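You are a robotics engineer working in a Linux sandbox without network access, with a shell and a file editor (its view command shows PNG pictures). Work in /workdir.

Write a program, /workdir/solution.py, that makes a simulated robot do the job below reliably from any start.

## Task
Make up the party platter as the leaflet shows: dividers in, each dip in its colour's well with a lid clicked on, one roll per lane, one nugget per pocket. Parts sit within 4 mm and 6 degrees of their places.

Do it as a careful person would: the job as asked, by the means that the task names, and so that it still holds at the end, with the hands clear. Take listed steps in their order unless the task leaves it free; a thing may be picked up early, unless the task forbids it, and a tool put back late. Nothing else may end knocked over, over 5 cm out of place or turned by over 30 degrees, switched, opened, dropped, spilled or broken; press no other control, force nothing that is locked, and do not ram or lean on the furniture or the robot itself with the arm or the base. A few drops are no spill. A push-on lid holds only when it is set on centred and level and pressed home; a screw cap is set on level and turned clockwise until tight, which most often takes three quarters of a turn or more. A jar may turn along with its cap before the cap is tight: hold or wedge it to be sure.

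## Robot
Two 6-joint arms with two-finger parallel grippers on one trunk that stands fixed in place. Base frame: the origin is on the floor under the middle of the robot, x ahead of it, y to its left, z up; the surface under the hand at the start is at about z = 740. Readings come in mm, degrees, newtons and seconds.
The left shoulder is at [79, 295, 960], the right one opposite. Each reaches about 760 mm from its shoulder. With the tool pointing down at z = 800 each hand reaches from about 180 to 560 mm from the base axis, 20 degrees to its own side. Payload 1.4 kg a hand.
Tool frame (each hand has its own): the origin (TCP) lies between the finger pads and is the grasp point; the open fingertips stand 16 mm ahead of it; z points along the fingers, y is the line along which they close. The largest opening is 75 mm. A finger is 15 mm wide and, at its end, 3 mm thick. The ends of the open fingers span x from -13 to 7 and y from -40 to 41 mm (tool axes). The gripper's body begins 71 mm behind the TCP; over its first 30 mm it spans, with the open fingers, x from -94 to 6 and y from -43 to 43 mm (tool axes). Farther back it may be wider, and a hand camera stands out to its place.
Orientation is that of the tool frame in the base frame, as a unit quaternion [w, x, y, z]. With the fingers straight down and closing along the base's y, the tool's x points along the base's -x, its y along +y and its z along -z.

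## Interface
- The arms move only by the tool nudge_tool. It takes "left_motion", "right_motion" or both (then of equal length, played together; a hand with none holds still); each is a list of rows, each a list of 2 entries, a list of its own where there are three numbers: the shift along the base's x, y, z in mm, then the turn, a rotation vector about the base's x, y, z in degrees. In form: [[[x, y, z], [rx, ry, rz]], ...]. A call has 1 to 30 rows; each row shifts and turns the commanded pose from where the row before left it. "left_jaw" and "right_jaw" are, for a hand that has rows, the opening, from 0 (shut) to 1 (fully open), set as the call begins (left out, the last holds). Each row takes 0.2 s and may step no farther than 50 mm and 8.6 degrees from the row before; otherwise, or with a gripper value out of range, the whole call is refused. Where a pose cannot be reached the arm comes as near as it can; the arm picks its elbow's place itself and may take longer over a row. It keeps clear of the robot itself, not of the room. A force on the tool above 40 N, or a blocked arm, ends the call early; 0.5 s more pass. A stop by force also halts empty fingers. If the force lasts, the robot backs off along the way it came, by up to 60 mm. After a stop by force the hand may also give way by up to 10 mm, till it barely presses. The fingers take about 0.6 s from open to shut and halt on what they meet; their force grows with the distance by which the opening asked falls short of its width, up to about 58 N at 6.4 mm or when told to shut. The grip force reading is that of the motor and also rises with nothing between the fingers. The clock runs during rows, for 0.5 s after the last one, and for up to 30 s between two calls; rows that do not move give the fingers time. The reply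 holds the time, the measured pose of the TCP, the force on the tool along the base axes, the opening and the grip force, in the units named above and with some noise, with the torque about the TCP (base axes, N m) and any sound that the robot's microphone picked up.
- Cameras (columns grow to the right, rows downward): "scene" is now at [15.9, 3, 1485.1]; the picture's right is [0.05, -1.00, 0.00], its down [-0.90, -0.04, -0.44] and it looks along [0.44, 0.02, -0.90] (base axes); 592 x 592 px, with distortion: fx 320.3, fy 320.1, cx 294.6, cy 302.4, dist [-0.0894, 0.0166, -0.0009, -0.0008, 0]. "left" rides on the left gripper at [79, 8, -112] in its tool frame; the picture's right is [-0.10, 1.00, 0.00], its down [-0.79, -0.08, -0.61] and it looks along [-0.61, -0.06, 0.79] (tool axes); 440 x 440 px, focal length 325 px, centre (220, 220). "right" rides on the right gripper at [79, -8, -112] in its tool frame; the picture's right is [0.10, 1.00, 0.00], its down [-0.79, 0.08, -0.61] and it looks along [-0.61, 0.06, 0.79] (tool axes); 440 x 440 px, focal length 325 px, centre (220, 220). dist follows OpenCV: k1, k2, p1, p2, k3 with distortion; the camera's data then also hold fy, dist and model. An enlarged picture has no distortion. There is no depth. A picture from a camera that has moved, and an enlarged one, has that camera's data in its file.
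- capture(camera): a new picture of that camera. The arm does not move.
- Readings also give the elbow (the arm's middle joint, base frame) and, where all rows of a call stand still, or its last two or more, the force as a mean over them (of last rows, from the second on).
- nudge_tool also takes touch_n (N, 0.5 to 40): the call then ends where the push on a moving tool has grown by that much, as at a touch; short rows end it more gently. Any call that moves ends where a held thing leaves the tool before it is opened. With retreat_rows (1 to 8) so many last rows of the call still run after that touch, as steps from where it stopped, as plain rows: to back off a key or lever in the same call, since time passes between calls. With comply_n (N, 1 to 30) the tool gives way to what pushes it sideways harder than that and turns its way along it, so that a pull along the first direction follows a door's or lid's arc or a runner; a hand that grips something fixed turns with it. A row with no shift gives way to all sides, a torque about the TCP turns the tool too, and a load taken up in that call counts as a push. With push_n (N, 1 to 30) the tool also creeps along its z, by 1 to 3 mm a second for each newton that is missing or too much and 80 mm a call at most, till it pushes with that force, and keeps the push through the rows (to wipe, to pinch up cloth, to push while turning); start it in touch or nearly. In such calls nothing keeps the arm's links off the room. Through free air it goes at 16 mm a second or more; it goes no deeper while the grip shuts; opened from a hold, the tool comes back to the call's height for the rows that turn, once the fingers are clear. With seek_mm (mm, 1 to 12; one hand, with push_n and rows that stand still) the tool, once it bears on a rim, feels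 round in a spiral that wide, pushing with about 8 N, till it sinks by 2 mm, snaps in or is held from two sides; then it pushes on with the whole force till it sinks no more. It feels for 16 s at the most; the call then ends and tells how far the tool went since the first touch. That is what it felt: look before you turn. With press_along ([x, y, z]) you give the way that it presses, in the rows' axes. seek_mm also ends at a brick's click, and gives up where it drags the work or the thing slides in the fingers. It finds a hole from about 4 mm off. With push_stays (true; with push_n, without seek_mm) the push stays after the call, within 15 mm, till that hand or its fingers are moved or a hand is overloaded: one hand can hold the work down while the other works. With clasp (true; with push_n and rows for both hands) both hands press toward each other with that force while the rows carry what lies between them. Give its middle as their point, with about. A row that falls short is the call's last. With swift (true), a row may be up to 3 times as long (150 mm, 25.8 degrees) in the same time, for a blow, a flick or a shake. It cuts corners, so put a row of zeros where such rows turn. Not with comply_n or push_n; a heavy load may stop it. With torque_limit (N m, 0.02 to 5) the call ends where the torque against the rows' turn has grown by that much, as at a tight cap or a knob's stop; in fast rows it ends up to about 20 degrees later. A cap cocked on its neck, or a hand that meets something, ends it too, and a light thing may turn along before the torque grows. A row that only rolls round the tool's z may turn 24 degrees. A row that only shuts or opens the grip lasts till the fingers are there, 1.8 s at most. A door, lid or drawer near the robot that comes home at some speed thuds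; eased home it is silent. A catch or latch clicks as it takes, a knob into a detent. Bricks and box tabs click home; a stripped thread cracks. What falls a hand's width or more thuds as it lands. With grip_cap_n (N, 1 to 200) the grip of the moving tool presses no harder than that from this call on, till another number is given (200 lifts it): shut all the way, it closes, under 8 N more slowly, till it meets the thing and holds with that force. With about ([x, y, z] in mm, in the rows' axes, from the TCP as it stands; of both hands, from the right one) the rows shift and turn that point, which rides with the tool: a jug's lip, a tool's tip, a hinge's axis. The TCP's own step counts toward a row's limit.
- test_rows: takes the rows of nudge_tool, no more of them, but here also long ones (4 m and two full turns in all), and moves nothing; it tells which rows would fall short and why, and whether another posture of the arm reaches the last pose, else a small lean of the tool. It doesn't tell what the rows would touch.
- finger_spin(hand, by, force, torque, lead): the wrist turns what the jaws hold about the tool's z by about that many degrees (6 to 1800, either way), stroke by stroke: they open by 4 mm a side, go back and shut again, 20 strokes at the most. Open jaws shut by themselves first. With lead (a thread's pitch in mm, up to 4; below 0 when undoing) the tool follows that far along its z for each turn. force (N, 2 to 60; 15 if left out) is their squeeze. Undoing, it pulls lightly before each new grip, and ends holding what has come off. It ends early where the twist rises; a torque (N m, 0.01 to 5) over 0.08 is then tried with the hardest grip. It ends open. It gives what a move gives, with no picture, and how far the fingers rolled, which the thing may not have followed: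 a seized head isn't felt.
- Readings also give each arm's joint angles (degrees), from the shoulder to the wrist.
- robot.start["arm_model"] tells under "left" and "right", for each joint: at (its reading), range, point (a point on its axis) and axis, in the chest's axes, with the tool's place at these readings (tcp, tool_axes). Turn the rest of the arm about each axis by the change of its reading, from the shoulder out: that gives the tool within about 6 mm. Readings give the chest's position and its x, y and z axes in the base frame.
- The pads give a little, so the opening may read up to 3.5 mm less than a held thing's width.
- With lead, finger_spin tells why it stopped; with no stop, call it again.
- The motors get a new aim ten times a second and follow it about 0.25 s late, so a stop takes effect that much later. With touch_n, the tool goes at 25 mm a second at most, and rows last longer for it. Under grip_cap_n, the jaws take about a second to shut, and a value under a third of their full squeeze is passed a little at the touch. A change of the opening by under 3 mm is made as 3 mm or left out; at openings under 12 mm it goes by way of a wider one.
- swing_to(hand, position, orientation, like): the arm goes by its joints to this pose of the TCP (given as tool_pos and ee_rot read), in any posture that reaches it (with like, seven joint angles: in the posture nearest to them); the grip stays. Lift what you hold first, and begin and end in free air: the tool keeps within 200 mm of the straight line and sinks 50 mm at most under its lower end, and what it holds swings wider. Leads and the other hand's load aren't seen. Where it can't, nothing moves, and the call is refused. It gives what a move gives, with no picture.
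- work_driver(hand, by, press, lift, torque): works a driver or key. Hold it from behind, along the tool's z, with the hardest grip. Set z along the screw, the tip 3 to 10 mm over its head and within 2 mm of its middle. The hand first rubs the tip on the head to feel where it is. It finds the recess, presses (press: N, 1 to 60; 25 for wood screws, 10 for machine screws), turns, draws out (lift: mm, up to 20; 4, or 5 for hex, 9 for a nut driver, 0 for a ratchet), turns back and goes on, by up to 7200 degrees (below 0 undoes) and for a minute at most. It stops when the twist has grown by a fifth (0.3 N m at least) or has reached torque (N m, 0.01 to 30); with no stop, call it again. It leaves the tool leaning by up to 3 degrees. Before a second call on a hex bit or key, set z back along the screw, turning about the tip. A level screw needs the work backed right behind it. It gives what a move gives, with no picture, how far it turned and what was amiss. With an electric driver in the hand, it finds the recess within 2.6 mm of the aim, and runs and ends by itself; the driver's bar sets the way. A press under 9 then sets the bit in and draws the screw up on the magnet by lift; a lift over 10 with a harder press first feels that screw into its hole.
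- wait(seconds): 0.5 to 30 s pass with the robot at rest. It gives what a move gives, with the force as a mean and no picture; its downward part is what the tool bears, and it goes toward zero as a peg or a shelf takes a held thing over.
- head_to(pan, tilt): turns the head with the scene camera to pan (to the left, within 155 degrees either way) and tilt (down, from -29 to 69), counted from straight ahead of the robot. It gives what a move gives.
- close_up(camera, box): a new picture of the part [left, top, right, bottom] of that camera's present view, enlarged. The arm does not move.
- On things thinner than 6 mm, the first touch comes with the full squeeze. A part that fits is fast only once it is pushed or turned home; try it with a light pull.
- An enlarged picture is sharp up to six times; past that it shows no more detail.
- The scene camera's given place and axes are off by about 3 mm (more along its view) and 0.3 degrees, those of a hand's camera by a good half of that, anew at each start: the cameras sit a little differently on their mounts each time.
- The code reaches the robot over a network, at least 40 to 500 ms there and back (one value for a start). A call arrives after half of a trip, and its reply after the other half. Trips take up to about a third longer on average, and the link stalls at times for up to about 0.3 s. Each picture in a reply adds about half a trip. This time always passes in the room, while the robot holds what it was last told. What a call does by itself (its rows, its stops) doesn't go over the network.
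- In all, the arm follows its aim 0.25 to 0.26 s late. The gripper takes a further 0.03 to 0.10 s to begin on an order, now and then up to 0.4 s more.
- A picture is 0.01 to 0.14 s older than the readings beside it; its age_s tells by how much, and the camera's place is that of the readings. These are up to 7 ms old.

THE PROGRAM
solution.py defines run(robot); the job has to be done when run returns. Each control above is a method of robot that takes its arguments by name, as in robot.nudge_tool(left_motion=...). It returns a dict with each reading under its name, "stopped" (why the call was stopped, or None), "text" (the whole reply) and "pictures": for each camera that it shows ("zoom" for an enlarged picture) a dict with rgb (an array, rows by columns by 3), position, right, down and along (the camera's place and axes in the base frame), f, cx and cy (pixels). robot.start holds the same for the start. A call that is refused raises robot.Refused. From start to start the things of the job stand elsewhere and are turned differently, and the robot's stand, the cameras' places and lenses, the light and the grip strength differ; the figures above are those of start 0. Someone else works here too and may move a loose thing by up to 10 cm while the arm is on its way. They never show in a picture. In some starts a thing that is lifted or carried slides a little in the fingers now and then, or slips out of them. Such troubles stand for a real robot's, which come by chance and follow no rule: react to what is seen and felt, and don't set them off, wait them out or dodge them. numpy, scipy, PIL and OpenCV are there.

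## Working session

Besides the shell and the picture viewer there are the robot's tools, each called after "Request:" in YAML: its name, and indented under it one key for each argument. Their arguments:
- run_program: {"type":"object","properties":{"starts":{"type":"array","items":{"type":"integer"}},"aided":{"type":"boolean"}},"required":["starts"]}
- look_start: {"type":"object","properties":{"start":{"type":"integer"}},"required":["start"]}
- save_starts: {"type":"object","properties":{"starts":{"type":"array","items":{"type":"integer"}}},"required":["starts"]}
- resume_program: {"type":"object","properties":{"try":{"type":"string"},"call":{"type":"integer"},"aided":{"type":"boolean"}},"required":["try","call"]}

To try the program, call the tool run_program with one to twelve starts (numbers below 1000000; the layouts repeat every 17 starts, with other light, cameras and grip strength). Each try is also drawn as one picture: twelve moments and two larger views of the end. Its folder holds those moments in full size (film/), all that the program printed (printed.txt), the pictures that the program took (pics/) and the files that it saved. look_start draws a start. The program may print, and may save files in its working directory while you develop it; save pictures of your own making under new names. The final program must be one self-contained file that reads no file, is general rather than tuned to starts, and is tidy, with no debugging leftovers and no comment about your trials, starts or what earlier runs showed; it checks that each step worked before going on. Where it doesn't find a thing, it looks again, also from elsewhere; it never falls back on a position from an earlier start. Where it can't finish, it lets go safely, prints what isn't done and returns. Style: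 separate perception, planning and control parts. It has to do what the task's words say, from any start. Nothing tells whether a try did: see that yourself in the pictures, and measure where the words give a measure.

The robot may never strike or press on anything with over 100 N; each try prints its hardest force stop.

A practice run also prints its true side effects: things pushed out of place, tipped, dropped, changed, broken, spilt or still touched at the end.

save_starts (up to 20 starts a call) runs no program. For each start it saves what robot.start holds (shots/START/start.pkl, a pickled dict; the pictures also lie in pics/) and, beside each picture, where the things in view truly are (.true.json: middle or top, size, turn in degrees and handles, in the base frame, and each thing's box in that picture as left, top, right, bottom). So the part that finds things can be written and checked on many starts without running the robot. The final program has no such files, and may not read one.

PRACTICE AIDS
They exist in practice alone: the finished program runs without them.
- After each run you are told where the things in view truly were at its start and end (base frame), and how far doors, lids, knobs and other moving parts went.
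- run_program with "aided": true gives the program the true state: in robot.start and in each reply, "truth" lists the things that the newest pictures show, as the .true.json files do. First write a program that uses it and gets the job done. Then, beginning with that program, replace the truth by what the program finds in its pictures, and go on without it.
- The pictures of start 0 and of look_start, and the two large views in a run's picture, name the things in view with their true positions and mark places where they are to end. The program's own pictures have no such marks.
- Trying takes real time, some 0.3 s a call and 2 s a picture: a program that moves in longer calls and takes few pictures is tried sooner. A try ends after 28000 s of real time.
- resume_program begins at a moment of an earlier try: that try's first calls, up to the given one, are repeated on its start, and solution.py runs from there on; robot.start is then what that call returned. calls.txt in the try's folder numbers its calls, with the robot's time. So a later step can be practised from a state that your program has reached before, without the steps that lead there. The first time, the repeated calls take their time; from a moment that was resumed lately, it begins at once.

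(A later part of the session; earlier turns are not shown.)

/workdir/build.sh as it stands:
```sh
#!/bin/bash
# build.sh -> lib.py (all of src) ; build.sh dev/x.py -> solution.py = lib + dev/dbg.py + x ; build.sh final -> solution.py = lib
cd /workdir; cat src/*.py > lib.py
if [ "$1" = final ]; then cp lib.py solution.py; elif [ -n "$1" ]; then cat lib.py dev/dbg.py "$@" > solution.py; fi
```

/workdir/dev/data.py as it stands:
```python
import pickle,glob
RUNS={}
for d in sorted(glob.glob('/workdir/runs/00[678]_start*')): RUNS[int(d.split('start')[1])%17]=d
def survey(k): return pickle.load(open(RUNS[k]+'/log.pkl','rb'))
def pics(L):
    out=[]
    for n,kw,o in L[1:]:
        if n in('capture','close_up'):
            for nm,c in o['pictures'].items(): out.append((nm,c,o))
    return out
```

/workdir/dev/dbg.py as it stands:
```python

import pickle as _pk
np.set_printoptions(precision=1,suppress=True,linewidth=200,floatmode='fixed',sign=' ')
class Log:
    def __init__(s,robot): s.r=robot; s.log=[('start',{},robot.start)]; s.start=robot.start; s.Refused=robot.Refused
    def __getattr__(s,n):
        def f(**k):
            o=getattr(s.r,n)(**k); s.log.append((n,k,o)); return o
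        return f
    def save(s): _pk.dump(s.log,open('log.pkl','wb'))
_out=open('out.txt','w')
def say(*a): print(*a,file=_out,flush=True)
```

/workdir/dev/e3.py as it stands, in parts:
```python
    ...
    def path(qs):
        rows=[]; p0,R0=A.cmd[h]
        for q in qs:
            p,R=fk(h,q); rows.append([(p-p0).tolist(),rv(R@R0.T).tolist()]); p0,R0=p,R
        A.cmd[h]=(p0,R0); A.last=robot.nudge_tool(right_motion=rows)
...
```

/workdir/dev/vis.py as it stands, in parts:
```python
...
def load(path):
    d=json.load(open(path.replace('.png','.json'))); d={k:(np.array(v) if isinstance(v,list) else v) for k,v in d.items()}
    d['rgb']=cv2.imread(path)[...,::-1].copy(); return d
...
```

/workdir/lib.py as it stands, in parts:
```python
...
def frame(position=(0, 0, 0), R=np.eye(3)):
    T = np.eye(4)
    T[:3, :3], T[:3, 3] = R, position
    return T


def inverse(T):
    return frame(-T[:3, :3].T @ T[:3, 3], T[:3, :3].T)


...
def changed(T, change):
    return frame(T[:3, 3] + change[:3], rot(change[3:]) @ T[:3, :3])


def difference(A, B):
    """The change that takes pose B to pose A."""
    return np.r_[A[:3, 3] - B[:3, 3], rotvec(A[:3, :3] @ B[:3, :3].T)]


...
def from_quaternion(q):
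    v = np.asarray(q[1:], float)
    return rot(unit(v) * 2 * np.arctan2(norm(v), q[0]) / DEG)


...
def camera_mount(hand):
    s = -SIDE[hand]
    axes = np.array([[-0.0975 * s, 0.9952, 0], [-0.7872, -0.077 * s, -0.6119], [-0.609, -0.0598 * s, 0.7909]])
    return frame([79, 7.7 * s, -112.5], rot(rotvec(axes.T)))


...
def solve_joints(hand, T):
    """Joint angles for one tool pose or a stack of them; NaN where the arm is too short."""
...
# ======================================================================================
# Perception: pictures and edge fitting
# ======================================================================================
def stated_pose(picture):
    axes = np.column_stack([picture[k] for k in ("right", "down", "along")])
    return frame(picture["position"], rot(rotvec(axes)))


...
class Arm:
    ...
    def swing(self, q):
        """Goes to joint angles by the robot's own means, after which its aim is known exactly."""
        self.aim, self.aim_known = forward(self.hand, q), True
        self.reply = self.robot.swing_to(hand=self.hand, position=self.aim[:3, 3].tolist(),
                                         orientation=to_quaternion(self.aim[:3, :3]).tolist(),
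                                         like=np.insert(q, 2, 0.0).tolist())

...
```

View /workdir/start0/pics/000_scene.png

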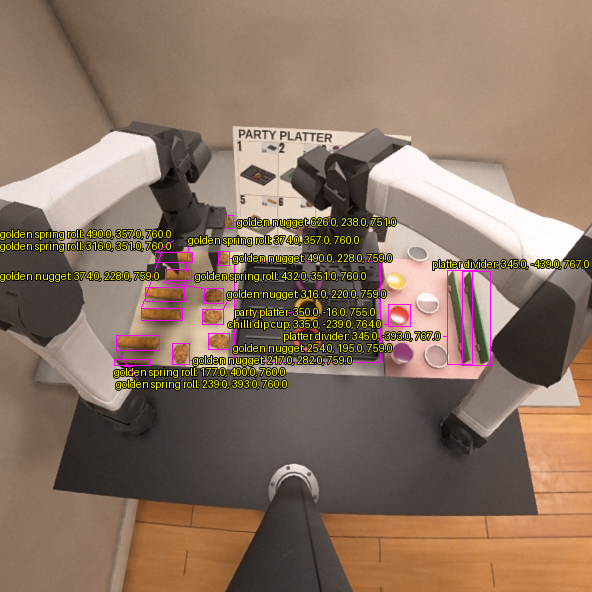

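```bash
cd /workdir; ls runs/013_start6 runs/013_start6/film runs/013_start6/pics | head -120; cat runs/013_start6/out.txt | cut -c1-220 | head -150
```

```text
runs/013_start6:
calls.txt
film
film.png
log.pkl
out.txt
pics
printed.txt
solution.py

runs/013_start6/film:
00_0s.png
01_20s.png
02_44s.png
03_63s.png
04_88s.png
05_113s.png
06_147s.png
07_189s.png
08_241s.png
09_288s.png
10_359s.png
11_436s.png

runs/013_start6/pics:
000_left.json
000_left.png
000_right.json
000_right.png
000_scene.json
000_scene.png
006_scene.json
006_scene.png
007_zoom.json
007_zoom.png
009_right.json
009_right.png
012_right.json
012_right.png
014_right.json
014_right.png
017_right.json
017_right.png
019_zoom.json
019_zoom.png
020_zoom.json
020_zoom.png
024_right.json
024_right.png
037_right.json
037_right.png
038_zoom.json
038_zoom.png
053_zoom.json
053_zoom.png
057_right.json
057_right.png
070_right.json
070_right.png
071_zoom.json
071_zoom.png
086_zoom.json
086_zoom.png
090_right.json
090_right.png
102_right.json
102_right.png
111_right.json
111_right.png
115_zoom.json
115_zoom.png
118_right.json
118_right.png
130_right.json
130_right.png
138_right.json
138_right.png
142_zoom.json
142_zoom.png
145_right.json
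145_right.png
157_right.json
157_right.png
165_right.json
165_right.png
168_zoom.json
168_zoom.png
171_right.json
171_right.png
183_right.json
183_right.png
189_right.json
189_right.png
193_right.json
193_right.png
206_right.json
206_right.png
210_right.json
210_right.png
221_right.json
221_right.png
228_right.json
228_right.png
231_right.json
231_right.png
244_right.json
244_right.png
248_right.json
248_right.png
260_right.json
260_right.png
266_right.json
266_right.png
269_right.json
269_right.png
282_right.json
282_right.png
cal right 327 338
cal right 334 342
cal right 341 354
cal right 198 220
divider seen [ 1.7  0.1 -0.2  0.3  0.4  0.3] 322 457
 at t 34.6 miss [-0.7 -0.5 -0.4  0.0  0.1  0.0] lag [ 0.0  0.8 -0.7] F [4.6, 0.3, -1.1] gap 22.3 0.1 {}
 shut t 36.4 miss [-0.6  0.4 -0.6  0.0  0.1  0.1] lag [-0.1 -0.1 -0.5] F [0.0, 0.1, 0.3] gap 3.2 31.3 {}
 up12 t 38.3 miss [-3.4  0.5 -2.6  0.1  0.7  0.0] lag [ 3.4 -0.5  2.4] F [0.4, -0.7, -1.8] gap 3.2 31.5 {}
 up t 40.9 miss [-3.2  0.9 -2.5 -0.0  0.6  0.0] lag [ 3.3 -0.9  2.4] F [-0.4, 0.3, -1.1] gap 3.2 30.7 {}
   platter 285 294 [-1.4  0.0 -0.4 -0.1  0.1  0.1]
   held [ 2.7  0.5 -0.6  1.8  1.1 -0.7] 150 331
 down32 t 48.4 miss [-2.0 -0.7 -6.2 -0.5  0.3  0.1] lag [ 2.2  0.5  3.8] F [2.0, 2.7, -0.4] gap 3.2 31.0 {}
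 down26 t 49.2 miss [-1.6 -0.7 -0.6 -0.4  0.0  0.2] lag [ 3.8  1.2  4.3] F [-3.3, -6.6, -0.7] gap 3.2 31.4 {}
 down21 t 50.2 miss [-0.9 -1.0  2.2 -0.2 -0.1 -0.1] lag [ 4.7  2.3  2.2] F [-0.2, 0.5, 0.0] gap 3.2 30.7 {}
 down16 t 51.4 miss [ 1.0 -1.1  4.0 -0.1 -0.2  0.0] lag [ 3.6  3.5 -1.8] F [-0.8, -1.6, 1.2] gap 3.2 31.0 {}
 down8 t 53.0 miss [ 0.7 -0.6  7.5 -0.2 -0.4  0.1] lag [ 2.9  4.2 -9.2] F [-2.5, -0.1, 3.3] gap 3.5 32.0 {}
 down3 t 54.8 miss [-0.2 -0.7  5.0 -0.3 -0.3  0.2] lag [  3.0   5.0 -14.3] F [-1.9, -1.4, 7.1] gap 3.5 31.5 {}
 down0 t 56.3 miss [-0.4 -0.4  7.6 -0.1 -0.1  0.3] lag [  3.3   5.5 -21.9] F [-3.1, -2.5, 10.9] gap 3.5 31.6 {}
 down-2 t 57.7 miss [-0.6 -0.4  9.1 -0.1 -0.1  0.2] lag [  3.8   6.1 -31.0] F [-4.4, -2.1, 14.9] gap 3.5 31.6 {}
 open t 59.5 miss [-1.2 -0.8  8.9 -0.4 -0.1  0.5] lag [  4.4   6.5 -32.8] F [0.3, 0.8, 0.9] gap 16.3 0.2 {}
   truth {'name': 'platter divider', 'centre': [350.0, 88.0, 765.0], 'size': [4.0, 240.0, 38.0], 'yaw': -93.0, 'tilt': 0, 'foot_top_z': [746.0, 784.0]}
   goal [ 348.0   87.2  763.0] -3.095458346903255
divider seen [ 0.8  0.8  0.8  1.8  0.3  0.4] 330 466
 at t 78.3 miss [-0.0 -0.6 -0.0 -0.1 -0.1 -0.0] lag [-1.6 -0.4 -1.0] F [1.0, 0.8, 0.6] gap 22.3 0.0 {}
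 shut t 80.1 miss [-1.2 -0.1 -1.8 -0.1  0.4  0.2] lag [-0.4 -0.8  0.7] F [0.7, 0.4, 0.0] gap 3.5 31.3 {}
 up12 t 81.9 miss [-2.1  0.6 -3.0 -0.0  0.6  0.1] lag [ 2.1 -0.6  2.9] F [-0.2, -0.8, -1.1] gap 3.5 30.7 {}
 up t 84.5 miss [-2.4  1.4 -3.5  0.0  0.8  0.1] lag [ 2.5 -1.3  3.3] F [0.4, -0.3, -1.2] gap 3.5 30.9 {}
   platter 270 282 [-0.8  0.5 -0.1 -0.0  0.2 -0.0]
   held [ 3.5 -0.1 -1.2  3.0  1.9 -1.1] 75 325
 down32 t 91.9 miss [-1.6 -0.3 -4.7 -0.5  0.1 -0.1] lag [ 2.2 -1.0  3.1] F [2.9, 6.0, -2.1] gap 3.5 31.5 {}
 down26 t 92.7 miss [ 0.6 -1.3  0.7 -0.4  0.1 -0.2] lag [ 1.6  0.3  2.4] F [2.8, 5.3, -1.2] gap 3.5 30.8 {}
 down21 t 93.9 miss [ 0.5 -0.0  2.7  0.2 -0.2 -0.1] lag [ 1.1  0.4 -0.3] F [0.7, 0.6, 0.4] gap 3.5 30.9 {}
 down16 t 95.3 miss [ 0.9 -0.3  4.8  0.2 -0.2 -0.1] lag [ 0.2  0.7 -5.0] F [-1.5, -1.7, 1.9] gap 3.5 31.4 {}
 down8 t 97.2 miss [ 0.1 -0.1  2.4 -0.2 -0.4  0.1] lag [ 0.1  0.8 -7.4] F [-1.0, -1.2, 5.4] gap 3.5 31.3 {}
 down3 t 98.4 miss [-0.1  0.1  7.2 -0.2 -0.3  0.2] lag [  0.1   0.9 -14.6] F [-3.3, -3.7, 8.1] gap 3.5 31.0 {}
 down0 t 100.0 miss [-0.1  0.2 10.2 -0.2 -0.3  0.2] lag [  0.2   0.9 -24.8] F [-3.0, -2.0, 8.3] gap 3.5 31.8 {}
 down-2 t 101.6 miss [-0.1  0.2 12.2 -0.2 -0.3  0.2] lag [  0.2   0.9 -37.0] F [-2.4, -2.1, 7.6] gap 3.5 31.0 {}
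 open t 103.1 miss [ 2.1  2.6  5.3  0.6 -0.4  0.2] lag [ -2.0  -1.7 -32.0] F [-1.6, -0.9, 2.4] gap 16.3 0.0 {}
   truth {'name': 'platter divider', 'centre': [346.0, 4.0, 776.0], 'size': [4.0, 240.0, 38.0], 'yaw': -93.0, 'tilt': 6, 'foot_top_z': [746.0, 807.0]}
   goal [ 343.4    2.3  763.0] -3.097560262338613
dip seen [-2.3 -1.1  1.1 -0.1 -0.1  0.0] 57 60
 at t 124.7 miss [-0.6 -0.4  0.8  0.3  0.3  0.0] lag [-16.9 -16.2 -19.2] F [0.1, -0.2, 3.8] gap 67.4 0.0 {}
 shut t 127.3 miss [-0.9 -0.7 -0.9 -0.1  0.4  0.1] lag [-16.6 -15.9 -17.6] F [0.0, -1.1, 1.6] gap 49.7 12.2 {}
 up12 t 131.5 miss [12.7 14.9 11.9 -1.4 -0.2  0.2] lag [-12.7 -14.7 -12.1] F [-1.7, 0.4, -1.1] gap 49.7 12.3 {}
 up t 134.2 miss [12.8 15.7 11.0 -1.4 -0.1  0.1] lag [-12.9 -15.5 -11.2] F [-2.9, -2.3, -1.3] gap 49.7 12.3 {}
   platter 187 225 [-0.2  0.0 -0.1 -0.1 -0.0  0.1]
   held [-1.0 -0.2  2.3  0.1  2.3 -0.0] 50 55
 down18 t 142.3 miss [-0.6 -0.6 -6.1 -0.6  0.6  0.2] lag [-14.4 -15.2 -12.4] F [2.4, 2.3, -0.4] gap 49.7 12.3 {}
 down8 t 143.3 miss [-0.6 -0.3  0.1  0.4  0.0 -0.1] lag [-13.8 -14.9 -12.5] F [1.5, 2.2, -1.1] gap 49.7 12.7 {}
 down3 t 144.5 miss [ 0.7  0.4  4.5  0.4  0.0 -0.1] lag [-14.5 -15.2 -16.9] F [-2.0, -1.4, -0.4] gap 49.7 12.8 {}
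 down0 t 145.7 miss [ 1.1  0.7  1.7  0.5 -0.3  0.0] lag [-15.6 -15.9 -18.5] F [-1.5, -1.4, 0.1] gap 49.7 12.2 {}
 open t 147.2 miss [ 1.2  0.7  1.4  0.2 -0.3 -0.0] lag [-15.7 -15.9 -18.2] F [-1.6, -1.4, 0.5] gap 57.7 0.1 {}
   cup in well [ 1.0 -0.2  2.7 -0.3 -0.2 -0.0] 53 60
   truth {'name': 'chilli dip cup', 'centre': [317.0, -210.0, 764.0], 'size': [51.0, 51.0, 32.0], 'yaw': -86.0, 'tilt': 0, 'foot_top_z': [748.0, 780.0]}
   goal [ 345.9   44.7  760.0]
dip seen [ 1.3 -0.5  0.2  0.1  1.0  0.0] 52 60
 at t 170.1 miss [ 0.2 -0.3 -0.5 -0.0  0.0  0.1] lag [-16.6 -14.2 -17.0] F [0.0, -1.8, 1.3] gap 67.6 0.2 {}
 shut t 172.5 miss [-1.1 -0.4 -1.4 -0.1  0.4 -0.1] lag [-15.3 -14.1 -16.1] F [-0.7, -0.6, -0.5] gap 49.7 11.5 {}
 up12 t 176.1 miss [12.5 14.1 12.5 -1.5 -0.5  0.2] lag [-12.5 -13.9 -12.6] F [0.8, -1.5, -1.5] gap 49.7 12.0 {}
 up t 178.8 miss [12.9 15.2 11.7 -1.4 -0.3 -0.0] lag [-13.1 -14.9 -11.8] F [-0.1, -0.4, -2.0] gap 49.7 12.6 {}
   platter 206 281 [-0.5  0.4  0.0 -0.1 -0.0  0.0]
   held [-1.0 -0.1  1.5  0.3  1.6 -0.2] 49 52
 down18 t 187.3 miss [ 0.2 -1.2 -4.9 -0.8  0.3  0.2] lag [-15.6 -14.3 -13.1] F [1.0, 1.5, -0.9] gap 49.7 12.1 {}
 down8 t 188.5 miss [-0.5 -0.5  1.7  0.1 -0.1 -0.1] lag [-15.1 -13.8 -14.8] F [0.2, 0.5, -0.7] gap 49.7 12.4 {}
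 down3 t 189.8 miss [ 0.7  1.9  3.5  0.7 -0.4 -0.1] lag [-15.8 -15.6 -18.2] F [0.0, 0.3, 0.2] gap 49.7 11.4 {}
 down0 t 191.0 miss [-0.1  0.9  1.8  0.2 -0.1 -0.1] lag [-15.8 -16.5 -19.9] F [0.2, -0.3, 1.7] gap 49.7 12.1 {}
 open t 192.4 miss [-0.3  0.1 -0.5 -0.1  0.1 -0.0] lag [-15.6 -15.7 -17.7] F [-1.0, 0.2, 0.6] gap 57.5 0.0 {}
   cup in well [ 0.6 -0.1  1.8 -0.5 -0.1 -0.0] 52 60
   truth {'name': 'chilli dip cup', 'centre': [269.0, 50.0, 762.0], 'size': [51.0, 51.0, 32.0], 'yaw': -44.0, 'tilt': 0, 'foot_top_z': [746.0, 778.0]}
   goal [ 268.0   49.0  760.0]
dip seen [-1.9 -1.2 -0.3  0.2  1.1  0.0] 49 60
 at t 215.5 miss [-0.6 -0.1  3.7  0.2  0.5  0.1] lag [-14.7 -14.9 -21.0] F [0.1, -0.5, 0.2] gap 67.6 0.1 {}
 shut t 217.9 miss [-1.2 -0.4  2.9  0.1  0.6  0.1] lag [-14.1 -14.6 -20.2] F [-1.5, 0.6, -0.3] gap 49.7 12.3 {}
 up12 t 221.6 miss [12.1 12.9 17.6 -1.0  0.1  0.4] lag [-12.2 -12.6 -17.7] F [-0.1, 0.4, -4.6] gap 49.7 11.7 {}
 up t 224.2 miss [12.8 14.6 18.0 -1.4 -0.4  0.2] lag [-13.1 -14.2 -18.1] F [2.1, -1.3, -0.7] gap 49.7 11.5 {}
   platter 109 141 [ 0.8 -1.0 -0.6 -0.3  0.0 -0.2]
   held [ 0.4 -0.3  0.1  0.6  2.8 -0.3] 54 54
 down18 t 232.9 miss [-1.1  0.2 -6.5 -0.9  0.8  0.2] lag [-12.1 -13.6 -13.9] F [1.9, 1.5, -0.3] gap 49.7 12.1 {}
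 down8 t 234.1 miss [-0.0  0.5  1.2  0.4 -0.1  0.2] lag [-12.2 -14.2 -15.0] F [4.9, 4.4, -1.0] gap 49.7 11.9 {}
 down3 t 235.3 miss [-0.1  0.1  4.5  0.2 -0.3  0.1] lag [-12.1 -14.2 -19.4] F [-1.4, -1.7, -0.4] gap 49.7 12.3 {}
 down0 t 236.5 miss [ 0.3 -0.3  2.7  0.1 -0.3  0.0] lag [-12.4 -14.0 -22.1] F [-1.3, -0.8, -0.4] gap 49.7 12.5 {}
 open t 237.9 miss [ 1.0  0.5  1.5  0.1 -0.2  0.0] lag [-13.1 -14.8 -21.0] F [-1.1, -1.1, 0.0] gap 57.7 0.0 {}
   cup in well [-1.0  2.0  1.8 -1.0  0.1 -0.0] 58 60
   truth {'name': 'chilli dip cup', 'centre': [269.0, 50.0, 762.0], 'size': [51.0, 51.0, 32.0], 'yaw': -44.0, 'tilt': 0, 'foot_top_z': [746.0, 778.0]}
   goal [ 424.1   41.2  760.0]
lid seen [-1.2 -0.0  0.2 -0.2  0.0 -0.0] 86 86
 at t 260.2 miss [-0.0  0.2  0.5  0.0  0.2 -0.1] lag [-32.2 -24.4 -15.7] F [0.1, 0.5, 1.4] gap 71.8 0.0 {}
 shut t 262.4 miss [-1.4  0.2 -0.7  0.2  0.3  0.2] lag [-30.9 -24.4 -14.5] F [0.1, -0.9, 0.2] gap 56.8 13.1 {}
 up12 t 267.1 miss [28.5 23.5 12.1 -2.0 -0.9  1.5] lag [-28.6 -23.2 -12.1] F [-0.1, -0.7, -1.2] gap 56.8 13.5 {}
 up t 269.7 miss [29.4 24.5 11.2 -2.0 -1.0  1.5] lag [-29.6 -24.1 -11.1] F [-0.5, 0.7, -1.4] gap 56.8 13.0 {}
   platter 103 192 [-0.1 -0.3 -0.3 -0.1 -0.1  0.0]
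   held [ 0.9  0.3 -0.1  0.0 -0.2 -0.0] 71 101
 down7 t 279.8 miss [ 0.2 -0.9 -0.6 -0.5  0.6  0.4] lag [-31.5 -24.1 -11.1] F [0.0, 0.5, 0.2] gap 56.8 13.7 {}
 down2 t 280.9 miss [-0.3 -0.5  1.2 -0.2  0.3  0.0] lag [-31.2 -23.6 -10.4] F [1.9, 1.4, -0.8] gap 56.8 13.5 {}
 down-2 t 281.9 miss [-0.4 -0.4 -1.3  0.2 -0.1 -0.2] lag [-30.8 -23.2 -11.1] F [-3.9, -3.9, 0.7] gap 56.8 13.2 {}
 down-5 t 282.9 miss [-0.2 -0.5 -1.4  0.2 -0.2 -0.3] lag [-31.0 -23.1 -13.9] F [0.8, 0.2, 1.8] gap 56.8 14.0 {}
 down-8 t 283.9 miss [-0.2 -0.3 -1.4  0.2 -0.2 -0.3] lag [-31.0 -23.2 -16.9] F [1.3, 2.0, 2.3] gap 56.8 13.3 {}
 open t 285.5 miss [ 0.6 -0.1 -2.0  0.3 -0.4 -0.3] lag [-31.8 -23.4 -16.3] F [-0.5, -1.8, -0.1] gap 63.7 0.0 {}
   lid on cup [-0.0  0.1 -5.9 -1.1  0.5  0.0] 86 86
 press t 297.0 miss [ 0.6  0.5 -2.5  0.3 -0.2 -0.1] lag [-32.8 -23.8 -12.8] F [1.8, 1.1, 0.6] gap 0.0 39.2 {}
 press t 297.9 miss [ 0.5  0.4 -4.6  0.3 -0.3 -0.1] lag [-32.7 -23.8 -13.2] F [1.3, 1.3, 2.0] gap 0.0 39.4 {}
 press t 298.7 miss [ 1.1  1.0 -4.4  0.5 -0.4 -0.0] lag [-33.3 -24.3 -15.8] F [1.0, 0.6, 1.3] gap 0.0 39.3 {}
 press t 299.5 miss [ 0.6  1.1 -6.0  0.7 -0.5 -0.1] lag [-32.8 -24.4 -16.7] F [0.2, 0.1, 0.4] gap 0.0 39.7 {}
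 press t 300.3 miss [ 1.0  1.0 -6.5  0.7 -0.5 -0.1] lag [-33.2 -24.3 -18.7] F [0.4, -1.7, 2.8] gap 0.0 39.7 {}
 press t 301.1 miss [ 1.0  1.1 -7.1  0.7 -0.5 -0.1] lag [-33.3 -24.3 -20.6] F [-3.5, -4.4, 3.0] gap 0.0 39.3 {}
 press t 301.9 miss [ 1.5  0.6 -6.8  0.7 -0.5 -0.3] lag [-33.8 -23.8 -23.4] F [-0.4, 0.7, 3.8] gap 0.0 38.9 {}
   lid on cup [ 0.1 -0.5 -6.0 -1.0  0.4 -0.0] 85 85
lid seen [-0.7  0.5  0.3 -0.5  0.2  0.0] 81 83
 at t 320.7 miss [-0.2 -0.4 -1.4  0.1  0.1  0.0] lag [-33.2 -23.0 -15.0] F [-1.5, -0.1, 1.1] gap 74.5 0.1 {}
 shut t 323.1 miss [-0.9  0.2 -2.5  0.3  0.1  0.0] lag [-32.5 -23.6 -13.9] F [-0.2, 0.0, -0.3] gap 56.8 13.8 {}
 up12 t 327.8 miss [32.5 23.6 13.9 -1.9 -1.4  1.7] lag [-32.6 -23.4 -14.0] F [-2.5, -1.5, -0.5] gap 56.8 13.0 {}
 up t 330.4 miss [30.7 24.2  7.9 -1.9 -0.7  1.8] lag [-30.8 -24.0  -8.2] F [0.6, -0.2, -0.4] gap 56.8 13.4 {}
   platter 124 268 [ 0.1 -0.1  0.1 -0.1 -0.1 -0.0]
   held [-0.0  0.4  0.2 -0.6 -0.7  0.3] 75 100
 down7 t 340.5 miss [ 0.9 -2.5  2.4 -0.8  0.4 -0.1] lag [-33.3 -22.6 -11.5] F [3.9, 7.2, -1.7] gap 56.8 12.9 {}
 down2 t 341.5 miss [-0.3 -0.9  1.5 -0.2  0.2 -0.0] lag [-32.9 -21.7 -11.0] F [-1.5, -2.3, 0.0] gap 56.8 13.4 {}
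 down-2 t 342.5 miss [ 0.5  2.2  1.1  0.3 -0.2  0.2] lag [-33.5 -23.9 -14.1] F [0.1, -0.5, -0.2] gap 56.8 14.0 {}
 down-5 t 343.6 miss [ 1.0  3.8  0.3  0.9 -0.4 -0.0] lag [-34.0 -25.5 -16.2] F [-0.1, 0.6, 0.8] gap 56.8 13.9 {}
 down-8 t 344.6 miss [ 0.7  3.9 -0.1  0.8 -0.5  0.1] lag [-33.7 -25.5 -18.8] F [0.5, -1.7, 3.3] gap 56.8 13.7 {}
 open t 346.2 miss [ 1.2  3.2 -1.7  1.1 -0.6  0.1] lag [-34.2 -24.9 -17.1] F [0.0, -0.2, 0.7] gap 63.7 0.0 {}
   lid on cup [ 0.5 -1.3 -4.9 -1.0  0.3 -0.0] 88 89
 press t 357.9 miss [ 0.7  1.0 -1.0  0.2  0.0 -0.1] lag [-33.0 -23.3 -14.1] F [0.5, 0.7, 0.3] gap 0.0 39.2 {}
 press t 358.7 miss [ 1.3  1.5 -1.8  0.5 -0.1 -0.2] lag [-33.6 -23.8 -15.7] F [0.0, 1.5, -0.2] gap 0.0 39.2 {}
 press t 359.6 miss [ 1.8  2.3 -2.6  0.6 -0.2 -0.2] lag [-34.1 -24.6 -17.4] F [-0.9, -2.4, 1.7] gap 0.0 39.4 {}
 press t 360.4 miss [ 1.1  2.2 -5.7  0.6 -0.2 -0.2] lag [-33.4 -24.4 -16.8] F [-1.7, -3.9, 1.4] gap 0.0 39.6 {}
 press t 361.2 miss [ 1.3  2.1 -5.7  0.6 -0.2 -0.2] lag [-33.6 -24.3 -19.3] F [0.8, 1.3, 2.3] gap 0.0 39.2 {}
 press t 362.0 miss [ 1.9  2.1 -5.7  0.6 -0.2 -0.2] lag [-34.2 -24.2 -21.8] F [0.5, 0.4, 3.7] gap 0.0 38.5 {}
 press t 362.9 miss [ 1.7  2.2 -5.9  0.7 -0.2 -0.2] lag [-34.1 -24.4 -24.1] F [-0.6, -0.1, 4.9] gap 0.0 38.9 {}
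   lid on cup [ 0.2 -0.8 -4.9 -1.1  0.3  0.0] 89 90
lid seen [ 0.0  0.0  0.0  0.0  0.0  0.0] 0 86
 at t 381.3 miss [ 0.4 -0.0 -0.0  0.0  0.0  0.1] lag [-33.3 -24.8 -14.4] F [0.5, -0.1, 2.7] gap 71.8 0.0 {}
 shut t 386.8 miss [-1.1 -0.0 -1.2  0.1  0.4  0.3] lag [-31.8 -24.8 -13.3] F [1.0, -0.4, 0.9] gap 0.0 0.1 {}
 up12 t 391.4 miss [30.7 22.9 11.9 -1.7 -1.2  1.7] lag [-30.8 -22.8 -12.0] F [-2.0, -0.8, 0.0] gap 0.0 0.1 {}
 up t 394.0 miss [31.1 23.8  9.5 -1.8 -1.0  1.6] lag [-31.3 -23.6  -9.7] F [-1.3, -0.6, -1.6] gap 0.0 0.0 {}
   platter 72 129 [-0.1 -0.3 -0.4 -0.1 -0.0 -0.0]
   held [ 2.5  0.4  3.7 -0.7 10.4  0.6] 17 99
 down7 t 404.1 miss [-1.7 -1.8 -1.5 -0.4  0.5 -0.2] lag [-35.5   8.4 -11.4] F [2.9, 1.3, -0.3] gap 0.0 0.1 {}
 down2 t 405.1 miss [-0.7 -1.1  0.1 -0.3  0.4  0.1] lag [-34.7   9.5  -9.5] F [-1.2, -1.4, -0.7] gap 0.0 0.0 {}
 down-2 t 406.1 miss [ 1.7  1.6  0.4  0.3 -0.4  0.2] lag [-36.4   7.8 -11.9] F [1.6, 1.9, 0.1] gap 0.0 0.0 {}
 down-5 t 407.1 miss [ 0.9  1.1 -1.4  0.3 -0.5  0.4] lag [-35.6   8.4 -13.1] F [1.9, 0.8, -0.9] gap 0.0 0.1 {}
 down-8 t 408.1 miss [ 2.0  2.3 -1.4  0.5 -0.6  0.4] lag [-36.7   7.2 -16.0] F [-0.5, 0.8, 1.1] gap 0.0 0.1 {}
 open t 409.9 miss [ 2.2  2.8 -1.4  0.7 -0.8  0.3] lag [-36.9   6.7 -16.0] F [-0.4, 0.1, 0.2] gap 63.9 0.1 {}
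   lid on cup [  1.5   1.8 -10.3   6.8   4.6   0.0] 64 120
 press t 421.4 miss [ 1.3  1.8  1.0  0.3 -0.4  0.1] lag [-37.7   6.8 -18.7] F [0.0, -1.1, 1.3] gap 0.0 39.4 {}
 press t 422.3 miss [ 0.8  2.5 -1.1  0.4 -0.4  0.1] lag [-37.2   6.1 -19.1] F [-0.8, -0.4, 1.0] gap 0.0 39.6 {}
 press t 423.1 miss [ 1.0  1.8 -3.0  0.5 -0.5  0.0] lag [-37.3   6.9 -19.7] F [2.3, 2.7, 0.7] gap 0.0 38.7 {}
 press t 424.0 miss [ 0.7  1.5 -6.5  0.3 -0.3  0.1] lag [-37.0   7.1 -18.7] F [-1.1, -0.9, 0.9] gap 0.0 39.1 {}
 press t 424.8 miss [ 1.2  1.8 -8.6  0.3 -0.3  0.1] lag [-37.5   6.8 -19.2] F [0.3, -0.1, 1.3] gap 0.0 38.9 {}
 press t 425.6 miss [ 1.1  2.0 -9.5  0.4 -0.4  0.0] lag [-37.5   6.7 -20.7] F [-0.2, -0.3, 1.0] gap 0.0 39.1 {}
 press t 426.4 miss [ 1.3  1.8 -9.8  0.4 -0.4  0.0] lag [-37.7   6.9 -22.9] F [-0.1, -1.2, 2.5] gap 0.0 39.1 {}
```

```bash
cd /workdir; cat > tmp/q.py <<'E'
import pickle,numpy as np
L=pickle.load(open('runs/013_start6/log.pkl','rb'))
print(L[40][2]['text'])
import re
seen=set()
for i,(n,k,o) in enumerate(L[1:],1):
    t=o['text']
    ex=[l for l in t.split('\n') if not re.match(r'(t|left_\w+|right_\w+|left_joint angles|right_joint angles|chest \w+|head pan, tilt):',l)]
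    s=' | '.join(ex)
    key=re.sub(r'[-\d.]+','#',s)[:150]
    if key not in seen or 'short' in s:
        seen.add(key); print(i,n,s[:500])
E
python3 tmp/q.py
```

```text
t: 59.5
left_tool_pos: [300.9, 498.9, 1001.0]
left_ee_rot: [-0.003, -0.003, 1.0, 0.005]
left_contact_force: [-0.2, -0.4, 0.3]
left_mean force: [-0.53, -0.19, -0.14]
left_ft_torque: [0.03, -0.05, -0.03]
left_finger_gap: 75.0
left_finger_force: 0.0
left_joint angles: [-34.6, 16.8, 0.0, 80.5, 82.6, 90.7, -34.4]
left_elbow: [138.9, 355.1, 1213.0]
right_tool_pos: [293.9, 85.5, 787.5]
right_ee_rot: [0.136, -0.003, 0.991, -0.006]
right_contact_force: [0.3, 0.8, 0.9]
right_mean force: [0.43, 1.08, 0.37]
right_ft_torque: [-0.05, 0.02, 0.02]
right_finger_gap: 16.3
right_finger_force: 0.2
right_joint angles: [59.1, 47.1, 0.0, 81.8, 43.4, 103.7, 57.9]
right_elbow: [169.3, -116.8, 1140.1]
right joints allow a turn about the tool's z of: [50.0, -180.0]
chest position: [0.1, -0.2, 960.0]
chest axes: [[1.0, 0.0, 0.0], [0.0, 1.0, 0.0], [0.0, 0.0, 1.0]]
head pan, tilt: [4.3, 65.2]
1 nudge_tool left joints allow a turn about the tool's z of: [80.0, -160.0]
2 swing_to 
3 nudge_tool right joints allow a turn about the tool's z of: [160.0, -80.0]
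5 capture taken
6 close_up 3.70 times; it has an f, cx and cy of its own
21 nudge_tool left_mean force: [-0.57, -0.22, -0.42] | right_mean force: [0.39, -0.04, 0.72] | right joints allow a turn about the tool's z of: [150.0, -100.0]
68 nudge_tool right hand out of reach, approached as far as the arm can: row 15 (row 15: joint 4 at its end (1 is at the shoulder); short by 23.0 mm and 1.0 degrees) | right joints allow a turn about the tool's z of: [20.0, -80.0]
137 nudge_tool right hand out of reach, approached as far as the arm can: row 18 (row 18: joint 4 at its end (1 is at the shoulder); short by 20.0 mm and 2.0 degrees) | right joints allow a turn about the tool's z of: [20.0, -80.0]
219 nudge_tool right hand out of reach, approached as far as the arm can: row 8 (row 8: the arm can't take that pose from this posture; short by 3.0 mm and 0.0 degrees) | right joints allow a turn about the tool's z of: [20.0, -10.0]
244 nudge_tool right hand out of reach, approached as far as the arm can: row 18 (row 18: joint 4 at its end (1 is at the shoulder); short by 10.0 mm and 1.0 degrees) | right joints allow a turn about the tool's z of: [10.0, -90.0]
```

```bash
cd /workdir; ./build.sh; cat > tmp/q.py <<'E'
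import sys; sys.path[:0]=['.']
from lib import *; import pickle
np.set_printoptions(precision=2,suppress=True,linewidth=200,floatmode='fixed',sign=' ')
L=pickle.load(open(sys.argv[1],'rb')); h='right'; aim=None; qa0=None
for i,(n,k,o) in enumerate(L[1:int(sys.argv[3])],1):
    if n=='swing_to' and k['hand']==h: aim=frame(k['position'],from_quaternion(k['orientation']))
    elif n=='nudge_tool' and h+'_motion' in k and aim is not None:
        for r in k[h+'_motion']: aim=changed(aim,np.ravel(r))
    elif n=='capture' and k['camera']==h:
        T=stated_pose(o['pictures'][h])@inverse(camera_mount(h))
        if i>=int(sys.argv[2]): print(i,'pic',' '*47,solve_joints(h,aim)-solve_joints(h,T))
        continue
    else: continue
    T=frame(o[h+'_tool_pos'],from_quaternion(o[h+'_ee_rot'])); qa=solve_joints(h,aim); q=solve_joints(h,T)
    if qa0 is not None and i>=int(sys.argv[2]): print(i,'%2d'%len(k.get(h+'_motion',[])),'move',qa-qa0,'lag',qa-q,difference(aim,T)[:3],o[h+'_contact_force'])
    qa0=qa
E
python3 tmp/q.py runs/013_start6/log.pkl 8 67
```

```text
8 pic                                                 [ 0.02  0.34  0.10 -0.04 -0.06 -0.07]
9  8 move [ -8.65   7.01  -5.72  -3.97  -8.30 -66.51] lag [-0.35  0.08  0.30 -0.35 -0.27 -0.46] [ 1.10 -1.40 -1.89] [-6.0, -4.3, -0.3]
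10 pic                                                 [-0.32  0.15  0.23 -0.35 -0.33 -0.50]
11 15 move [ 12.42   2.27  -8.74  10.99   8.76 117.14] lag [ 0.23  0.11  0.07 -0.02  0.23  0.02] [-1.09  0.10 -1.14] [-5.8, -8.2, -1.1]
12 pic                                                 [ 0.07  0.21 -0.03  0.01  0.13  0.04]
13  7 move [ -5.62   2.47  -3.66  21.54  -2.59 -46.35] lag [-0.14  0.25 -0.27  0.34 -0.41 -0.20] [-0.34  0.01  0.16] [1.0, 1.8, 0.7]
14 pic                                                 [-0.36  0.28 -0.30  0.32 -0.45 -0.30]
15 13 move [-81.68 -21.29   3.67  -2.31   3.95 -40.78] lag [-0.01 -0.17 -0.35  0.30  0.25  0.15] [-0.52 -0.47  2.44] [-2.9, 1.8, -2.4]
18  6 move [ 18.03 -23.74  58.63 -49.03  -5.30  14.58] lag [-0.13 -0.20 -0.05  0.42 -0.29 -0.10] [-1.03  0.56  0.81] [1.9, -2.3, 2.0]
19  6 move [ -0.05   5.89   5.29 -11.24  -0.01  -0.04] lag [-0.15  0.48 -0.13 -0.01 -0.24 -0.26] [-0.15 -0.06 -1.30] [-0.1, 0.1, 1.1]
20 pic                                                 [-0.10  0.47 -0.11 -0.02 -0.25 -0.16]
21  3 move [ 0.00  0.00  0.00  0.00  0.00  0.00] lag [-0.04  0.29 -0.28  0.25  0.00 -0.17] [ 0.15 -0.36 -0.10] [0.7, -0.7, 0.2]
22 12 move [-0.02  6.00  2.11 -7.88 -0.07 -0.46] lag [-0.03  0.53  0.00 -0.14 -0.17 -0.24] [-0.82  0.43 -1.96] [0.6, 0.4, 1.3]
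23  4 move [ 0.00  2.02  0.94 -2.83 -0.18 -0.08] lag [ 0.01  0.02  0.34 -0.43 -0.04 -0.17] [-0.71  0.26 -1.01] [0.4, 0.1, 1.2]
24  2 move [ 0.04  0.37  0.66 -1.51  0.13  0.07] lag [ 0.19 -0.00  0.26 -0.42  0.01  0.02] [ 0.03  0.76 -0.66] [4.6, 0.3, -1.1]
25  3 move [ 0.00  0.00  0.00  0.00  0.00  0.00] lag [-0.04 -0.02  0.20 -0.33 -0.02 -0.09] [-0.07 -0.14 -0.46] [0.0, 0.1, 0.3]
26  6 move [-0.00 -2.65 -1.30  4.06  0.04  0.18] lag [ 0.02 -0.44 -0.28 -0.02 -0.09  0.08] [ 3.43 -0.51  2.45] [0.4, -0.7, -1.8]
27 10 move [  0.08 -11.23  -8.10  19.45   0.02   0.08] lag [-0.16 -0.08 -0.53  0.04 -0.24 -0.10] [ 3.26 -0.91  2.43] [-0.4, 0.3, -1.1]
28 15 move [ 74.78  48.06 -66.50  24.90  17.63  80.65] lag [ 0.04  0.11 -0.34  0.03  0.43  0.04] [ 1.54  0.69  0.63] [-4.6, -8.8, -0.4]
29  6 move [ 0.08  2.78  5.63 -8.41  0.01  0.09] lag [ 0.16  0.06  0.43 -0.57  0.51  0.17] [ 0.14 -0.07 -2.21] [-3.6, -6.6, 1.0]
30 pic                                                 [ 0.02  0.06  0.39 -0.67  0.34  0.03]
32  5 move [-0.28 -1.12  4.75 -6.17  0.68  0.01] lag [-0.04 -0.64  0.25 -0.30  0.44  0.07] [ 2.19  0.54  3.81] [2.0, 2.7, -0.4]
33  1 move [-0.19 -0.19  0.37 -0.79 -0.07 -0.09] lag [-0.24 -0.72  0.29 -0.64  0.25  0.12] [ 3.80  1.24  4.34] [-3.3, -6.6, -0.7]
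34  2 move [-0.19  0.37  0.45 -1.20 -0.19  0.06] lag [-0.33 -0.33  0.12 -0.99  0.07 -0.03] [ 4.67  2.32  2.18] [-0.2, 0.5, 0.0]
35  3 move [-0.07  0.87  0.20 -1.20 -0.18 -0.14] lag [-0.22  0.19  0.15 -1.45 -0.12  0.16] [ 3.61  3.49 -1.77] [-0.8, -1.6, 1.2]
36  5 move [ 0.13  1.33  0.54 -1.77 -0.19  0.21] lag [-0.27  1.03  0.46 -2.51 -0.58  0.32] [ 2.88  4.19 -9.22] [-2.5, -0.1, 3.3]
37  6 move [-0.05  1.40  0.52 -1.84 -0.46  0.17] lag [-0.40  1.66  0.56 -3.33 -1.00  0.50] [  3.02   4.97 -14.25] [-1.9, -1.4, 7.1]
38  4 move [-0.12  0.94  0.28 -1.31 -0.42  0.19] lag [-0.45  2.60  0.76 -4.46 -1.09  0.76] [  3.34   5.51 -21.88] [-3.1, -2.5, 10.9]
39  4 move [-0.04  1.19  0.22 -1.41 -0.08  0.25] lag [-0.50  3.77  0.89 -5.78 -1.18  0.87] [  3.84   6.08 -31.01] [-4.4, -2.1, 14.9]
40  3 move [ 0.00  0.00  0.00  0.00  0.00  0.00] lag [-0.60  3.89  1.12 -6.31 -1.29  1.11] [  4.44   6.48 -32.81] [0.3, 0.8, 0.9]
41 14 move [ 0.29 -9.44 -8.33 18.89  1.06 -0.92] lag [ 0.10 -0.68  0.02  0.10  0.21 -0.05] [ 0.23  0.66  5.06] [-0.4, -1.3, -3.6]
42 19 move [-92.39 -23.02   3.87  29.24 -12.36 -94.81] lag [-0.24 -0.05 -0.56  0.56 -0.51 -0.59] [-0.26 -0.05  2.43] [5.4, -3.4, 1.9]
44  5 move [  8.37 -18.99  54.01 -48.23  -7.41   5.11] lag [ 0.06 -0.20  0.27 -0.18 -0.13  0.31] [-0.29  1.06 -0.29] [4.3, -2.5, 1.1]
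45  6 move [ -0.07   5.60   5.02 -10.67  -0.01  -0.07] lag [-0.10  0.07  0.33 -0.28 -0.17  0.02] [-1.10  0.60 -1.42] [-0.4, 0.2, 2.9]
46 pic                                                 [-0.11  0.07  0.24 -0.12 -0.24  0.06]
47  3 move [ 0.00  0.00  0.00  0.00  0.00  0.00] lag [ 0.01  0.14 -0.04  0.09  0.16  0.10] [-0.60 -0.10 -0.42] [-0.4, 0.1, 0.0]
48 12 move [ 0.13  5.11  2.37 -7.30  0.11 -0.14] lag [-0.13  0.17  0.24 -0.22  0.12 -0.18] [-1.57 -0.40 -1.39] [1.7, -2.0, 2.2]
49  4 move [-0.16  1.63  0.90 -2.56 -0.05 -0.29] lag [-0.25  0.11  0.21 -0.16  0.08 -0.44] [-1.67 -1.00 -1.06] [0.7, -0.9, 2.4]
50  2 move [-0.13  0.75  0.27 -1.06 -0.04 -0.26] lag [-0.17  0.14  0.16 -0.05  0.04 -0.38] [-1.64 -0.45 -1.03] [1.0, 0.8, 0.6]
51  3 move [ 0.00  0.00  0.00  0.00  0.00  0.00] lag [-0.31 -0.27  0.14 -0.02 -0.18 -0.24] [-0.44 -0.85  0.67] [0.7, 0.4, 0.0]
52  6 move [ 0.27 -2.53 -1.12  3.52 -0.07  0.46] lag [-0.12 -0.57 -0.22  0.27 -0.29  0.03] [ 2.14 -0.60  2.93] [-0.2, -0.8, -1.1]
53 10 move [  0.11 -10.54  -7.73  18.36   0.02   0.11] lag [-0.28 -0.49 -0.36  0.08 -0.38 -0.11] [ 2.50 -1.35  3.34] [0.4, -0.3, -1.2]
54 13 move [ 78.68  28.75 -36.98  14.21  19.45  84.25] lag [-0.02  0.09 -0.18  0.13  0.70  0.34] [ 1.93 -0.77  0.19] [-4.4, -6.5, -1.1]
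55  6 move [ 0.09  4.07  4.78 -8.86  0.01  0.09] lag [ 0.09  0.12  0.18 -0.11  0.69  0.47] [ 0.56 -1.29 -1.45] [-0.1, 0.4, 0.5]
56 pic                                                 [ 0.09  0.13  0.19 -0.21  0.65  0.39]
58  6 move [-0.43 -1.48  5.73 -8.08  0.76  0.22] lag [-0.16 -0.56  0.10  0.11  0.45  0.14] [ 2.16 -1.03  3.10] [2.9, 6.0, -2.1]
59  1 move [-0.24  0.01  0.39 -0.96 -0.24 -0.32] lag [-0.03 -0.62  0.42 -0.54  0.33  0.10] [ 1.62  0.32  2.36] [2.8, 5.3, -1.2]
60  3 move [ 0.15  0.55  0.68 -1.62 -0.12 -0.04] lag [ 0.02 -0.14  0.35 -0.66  0.26  0.03] [ 1.06  0.35 -0.27] [0.7, 0.6, 0.4]
61  4 move [ 0.05  1.11  0.24 -1.08 -0.07 -0.05] lag [ 0.13  0.61  0.38 -1.17  0.20  0.03] [ 0.18  0.67 -4.99] [-1.5, -1.7, 1.9]
62  6 move [ 0.13  1.82  0.46 -2.00 -0.06  0.02] lag [-0.05  1.04  0.31 -1.43 -0.27 -0.02] [ 0.06  0.83 -7.40] [-1.0, -1.2, 5.4]
63  3 move [-0.17  1.09  0.21 -1.21 -0.47 -0.03] lag [-0.23  2.05  0.61 -2.71 -0.65  0.05] [  0.12   0.87 -14.60] [-3.3, -3.7, 8.1]
64  5 move [-0.17  1.47  0.37 -1.81 -0.37  0.07] lag [-0.41  3.50  1.01 -4.53 -1.02  0.11] [  0.17   0.86 -24.80] [-3.0, -2.0, 8.3]
65  5 move [-0.17  1.81  0.36 -2.14 -0.37  0.06] lag [-0.58  5.31  1.38 -6.67 -1.39  0.17] [  0.20   0.89 -36.99] [-2.4, -2.1, 7.6]
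66  3 move [ 0.00  0.00  0.00  0.00  0.00  0.00] lag [-0.37  4.58  1.17 -4.98 -0.97  0.32] [ -2.00  -1.71 -31.99] [-1.6, -0.9, 2.4]
```

```bash
cd /workdir; cat dev/a4.py; cat dev/x1.py | head -60
```

```text
import sys; sys.path.insert(0,'dev')
from kin import *
import pickle,re
from scipy.optimize import least_squares
np.set_printoptions(precision=1,suppress=True,linewidth=200)
T=pickle.load(open('runs/005_start0/T.pkl','rb')); D=[]
for jaw,R,z,t in T:
    m=re.search(r"fall short: row 3 \(row 3: the arm would meet the robot's body; short by ([\d.]+) mm and 0.0",t)
    if m and z<=830: D.append((jaw,R,z,140+float(m[1])))
print(len(D))
g=np.linspace(0,1,5); U=np.array([(a,b,c) for a in g for b in g for c in np.linspace(0,1,9) if sum(v in(0,1) for v in (a,b,c))>=2])
def box(lo,hi): return np.array(lo)+U*(np.array(hi)-np.array(lo))
camR=np.array([[0.0975,.9952,0],[-.7872,.0772,-.6118],[-.609,.0597,.791]])
Rs=np.array([d[1] for d in D]); Z=np.array([d[2] for d in D]); X=np.array([d[3] for d in D]); J=np.array([d[0] for d in D])
def pts(v,jaw):
    cam=box([-v[3],-v[3],-v[4]],[v[3],v[3],v[5]])@camR+[79,-8,-112.5]
    body=box([-94,-43,-101],[6,43,-71]); w=v[6]+jaw*37.5
    fing=box([v[7],-w,v[9]],[v[8],w,v[10]])
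    a=np.radians(np.arange(0,360,30)); cyl=np.array([(-44+v[11]*np.cos(b),v[11]*np.sin(b),z) for b in a for z in np.linspace(-190,-100,10)])
    return [cam,body,fing,cyl]
def pred(v):
    o=np.zeros((len(D),5))
    for jaw in (1,.4):
        m=J==jaw
        for k,P in enumerate(pts(v,jaw)):
            W=np.einsum('nij,pj->npi',Rs[m],P); zz=W[...,2]+Z[m,None]; out=np.maximum(np.maximum(zz-v[1],v[2]-zz),0)
            o[m,k]=(v[0]-W[...,0]-out*3).max(1)
    W=Rs@[79+v[14],-8,-112.5+v[15]]; dy=W[:,1]+60; o[:,4]=60+np.sqrt(np.maximum(v[12]**2-dy**2,0))-W[:,0]-3*np.maximum(v[13]-W[:,2]-Z,0)
    return o
rng=np.random.default_rng(0); best=[]
for it in range(30):
    v0=np.array([165,rng.uniform(840,900),rng.uniform(790,850),15,30,3,rng.uniform(0,25),-85,5,-80,-60,30.,rng.uniform(60,100),rng.uniform(860,930),10,-10])+rng.normal(0,3,16)
    s=least_squares(lambda v:np.r_[pred(v).max(1)-X,(v-v0)/30],v0,loss='cauchy',f_scale=3,max_nfev=60); best.append((s.cost,s.x))
best.sort(key=lambda b:b[0])
for c,v in best[:4]: print(round(c),v)
v=best[0][1]; o=pred(v); r=o.max(1)-X; print(np.percentile(r,[0,2,10,50,90,98,100]),np.bincount(o.argmax(1)))
for d,e,k in zip(D,r,o.argmax(1)):
    if abs(e)>6: print(d[0],d[2],d[3],e.round(1),k,(d[1][:,0]*10).round(1),(d[1][:,2]*10).round(1))
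def run(robot):
    robot=Log(robot); G=Rig(robot)
    try:
        a=G.arms['right']; rng=np.random.default_rng(0)
        T=frame((330,-250,950),pointing()); a.reply=robot.swing_to(hand='right',position=T[:3,3].tolist(),orientation=to_quaternion(T[:3,:3]).tolist()); a.aim=T
        def to(T,sp): 
            s=a.aim; w=difference(T,s); n=int(norm(w[:3])/12)+1; a.follow([solve_joints('right',changed(s,w*k/n)) for k in range(1,n+1)],sp)
        E={}
        def rec(k,g): E.setdefault(k,[]).append(difference(a.read_pose,g))
        for p,yaw in (((350,-60),0),((430,-20),40),((270,-20),-30),((340,-300),70),((480,-300),0),((400,-100),20),((300,-150),-40),((400,-400),-20)):
            T=frame((*p,835),pointing(yaw))
            for mode in 'abc':
                g=shifted(T,[0,0,50]); a.follow([solve_joints('right',g)]); rec('fast',g)
                if mode=='a':
                    g=shifted(T,[0,0,15]); to(g,8); rec('a15',g)
                    for t in (1,3): a.reply=robot.wait(seconds=t); rec('await%d'%t,g)
                    to(T,2); rec('a0 open',T)
                    for i in range(3): to(changed(a.aim,difference(T,a.read_pose)),2); rec('a int%d'%i,T)
                if mode=='b':
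                    g=shifted(T,[0,0,15]); to(g,8)
                    for dz in (8,3,0): g=shifted(T,[0,0,dz]); to(changed(a.aim,difference(g,a.read_pose)),2); rec('b%d'%dz,g)
                    g=changed(T,np.r_[rng.normal(size=3)*1.5,rng.normal(size=3)*.5])
                    for i in range(3): to(changed(a.aim,difference(g,a.read_pose)*(1,.8,.8)[i]),2); rec('b corr%d'%i,g)
                if mode=='c':
                    D=np.array([.25,.5,-.55,.45,.4,.35]); g=shifted(T,[0,0,12]); to(g,10); q=solve_joints('right',g)
                    a.follow([q+D*k*(-1)**j for j,k in enumerate(np.linspace(1.8,.4,10))]+[q],40); rec('c wig',g)
                    q=solve_joints('right',T); dq=q-solve_joints('right',g); a.follow([q+np.clip(dq*2,-1,1)*np.where(dq>0,a.LAG_RISING,a.LAG_FALLING)],2); rec('c down',T)
        for k,v in E.items(): v=np.array(v); say('%9s'%k,v.mean(0),v.std(0),abs(v).max(0))
    finally: robot.save()
```

```bash
cd /workdir; cat > tmp/q.py <<'E'
import sys; sys.path[:0]=['dev','.']
from data import *; import numpy as np,cv2
from PIL import Image
rows=[]
for ks in ((0,1,2,3,4,5),(6,7,8,9,10,11),(12,13,14,15,16,16)):
    r=[]
    for k in ks:
        im=pics(survey(k))[0][1]['rgb'][100:400,80:560].copy(); im=cv2.resize(im,None,fx=1.3,fy=1.3,interpolation=cv2.INTER_CUBIC); cv2.putText(im,str(k),(5,25),0,1,(0,0,255),2); r.append(im)
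    rows+= [np.hstack(r[:3]),np.hstack(r[3:])]
Image.fromarray(np.vstack(rows[:3])).save('tmp/m1.png'); Image.fromarray(np.vstack(rows[3:])).save('tmp/m2.png')
E
python3 tmp/q.py
```

```text
(no output)
```

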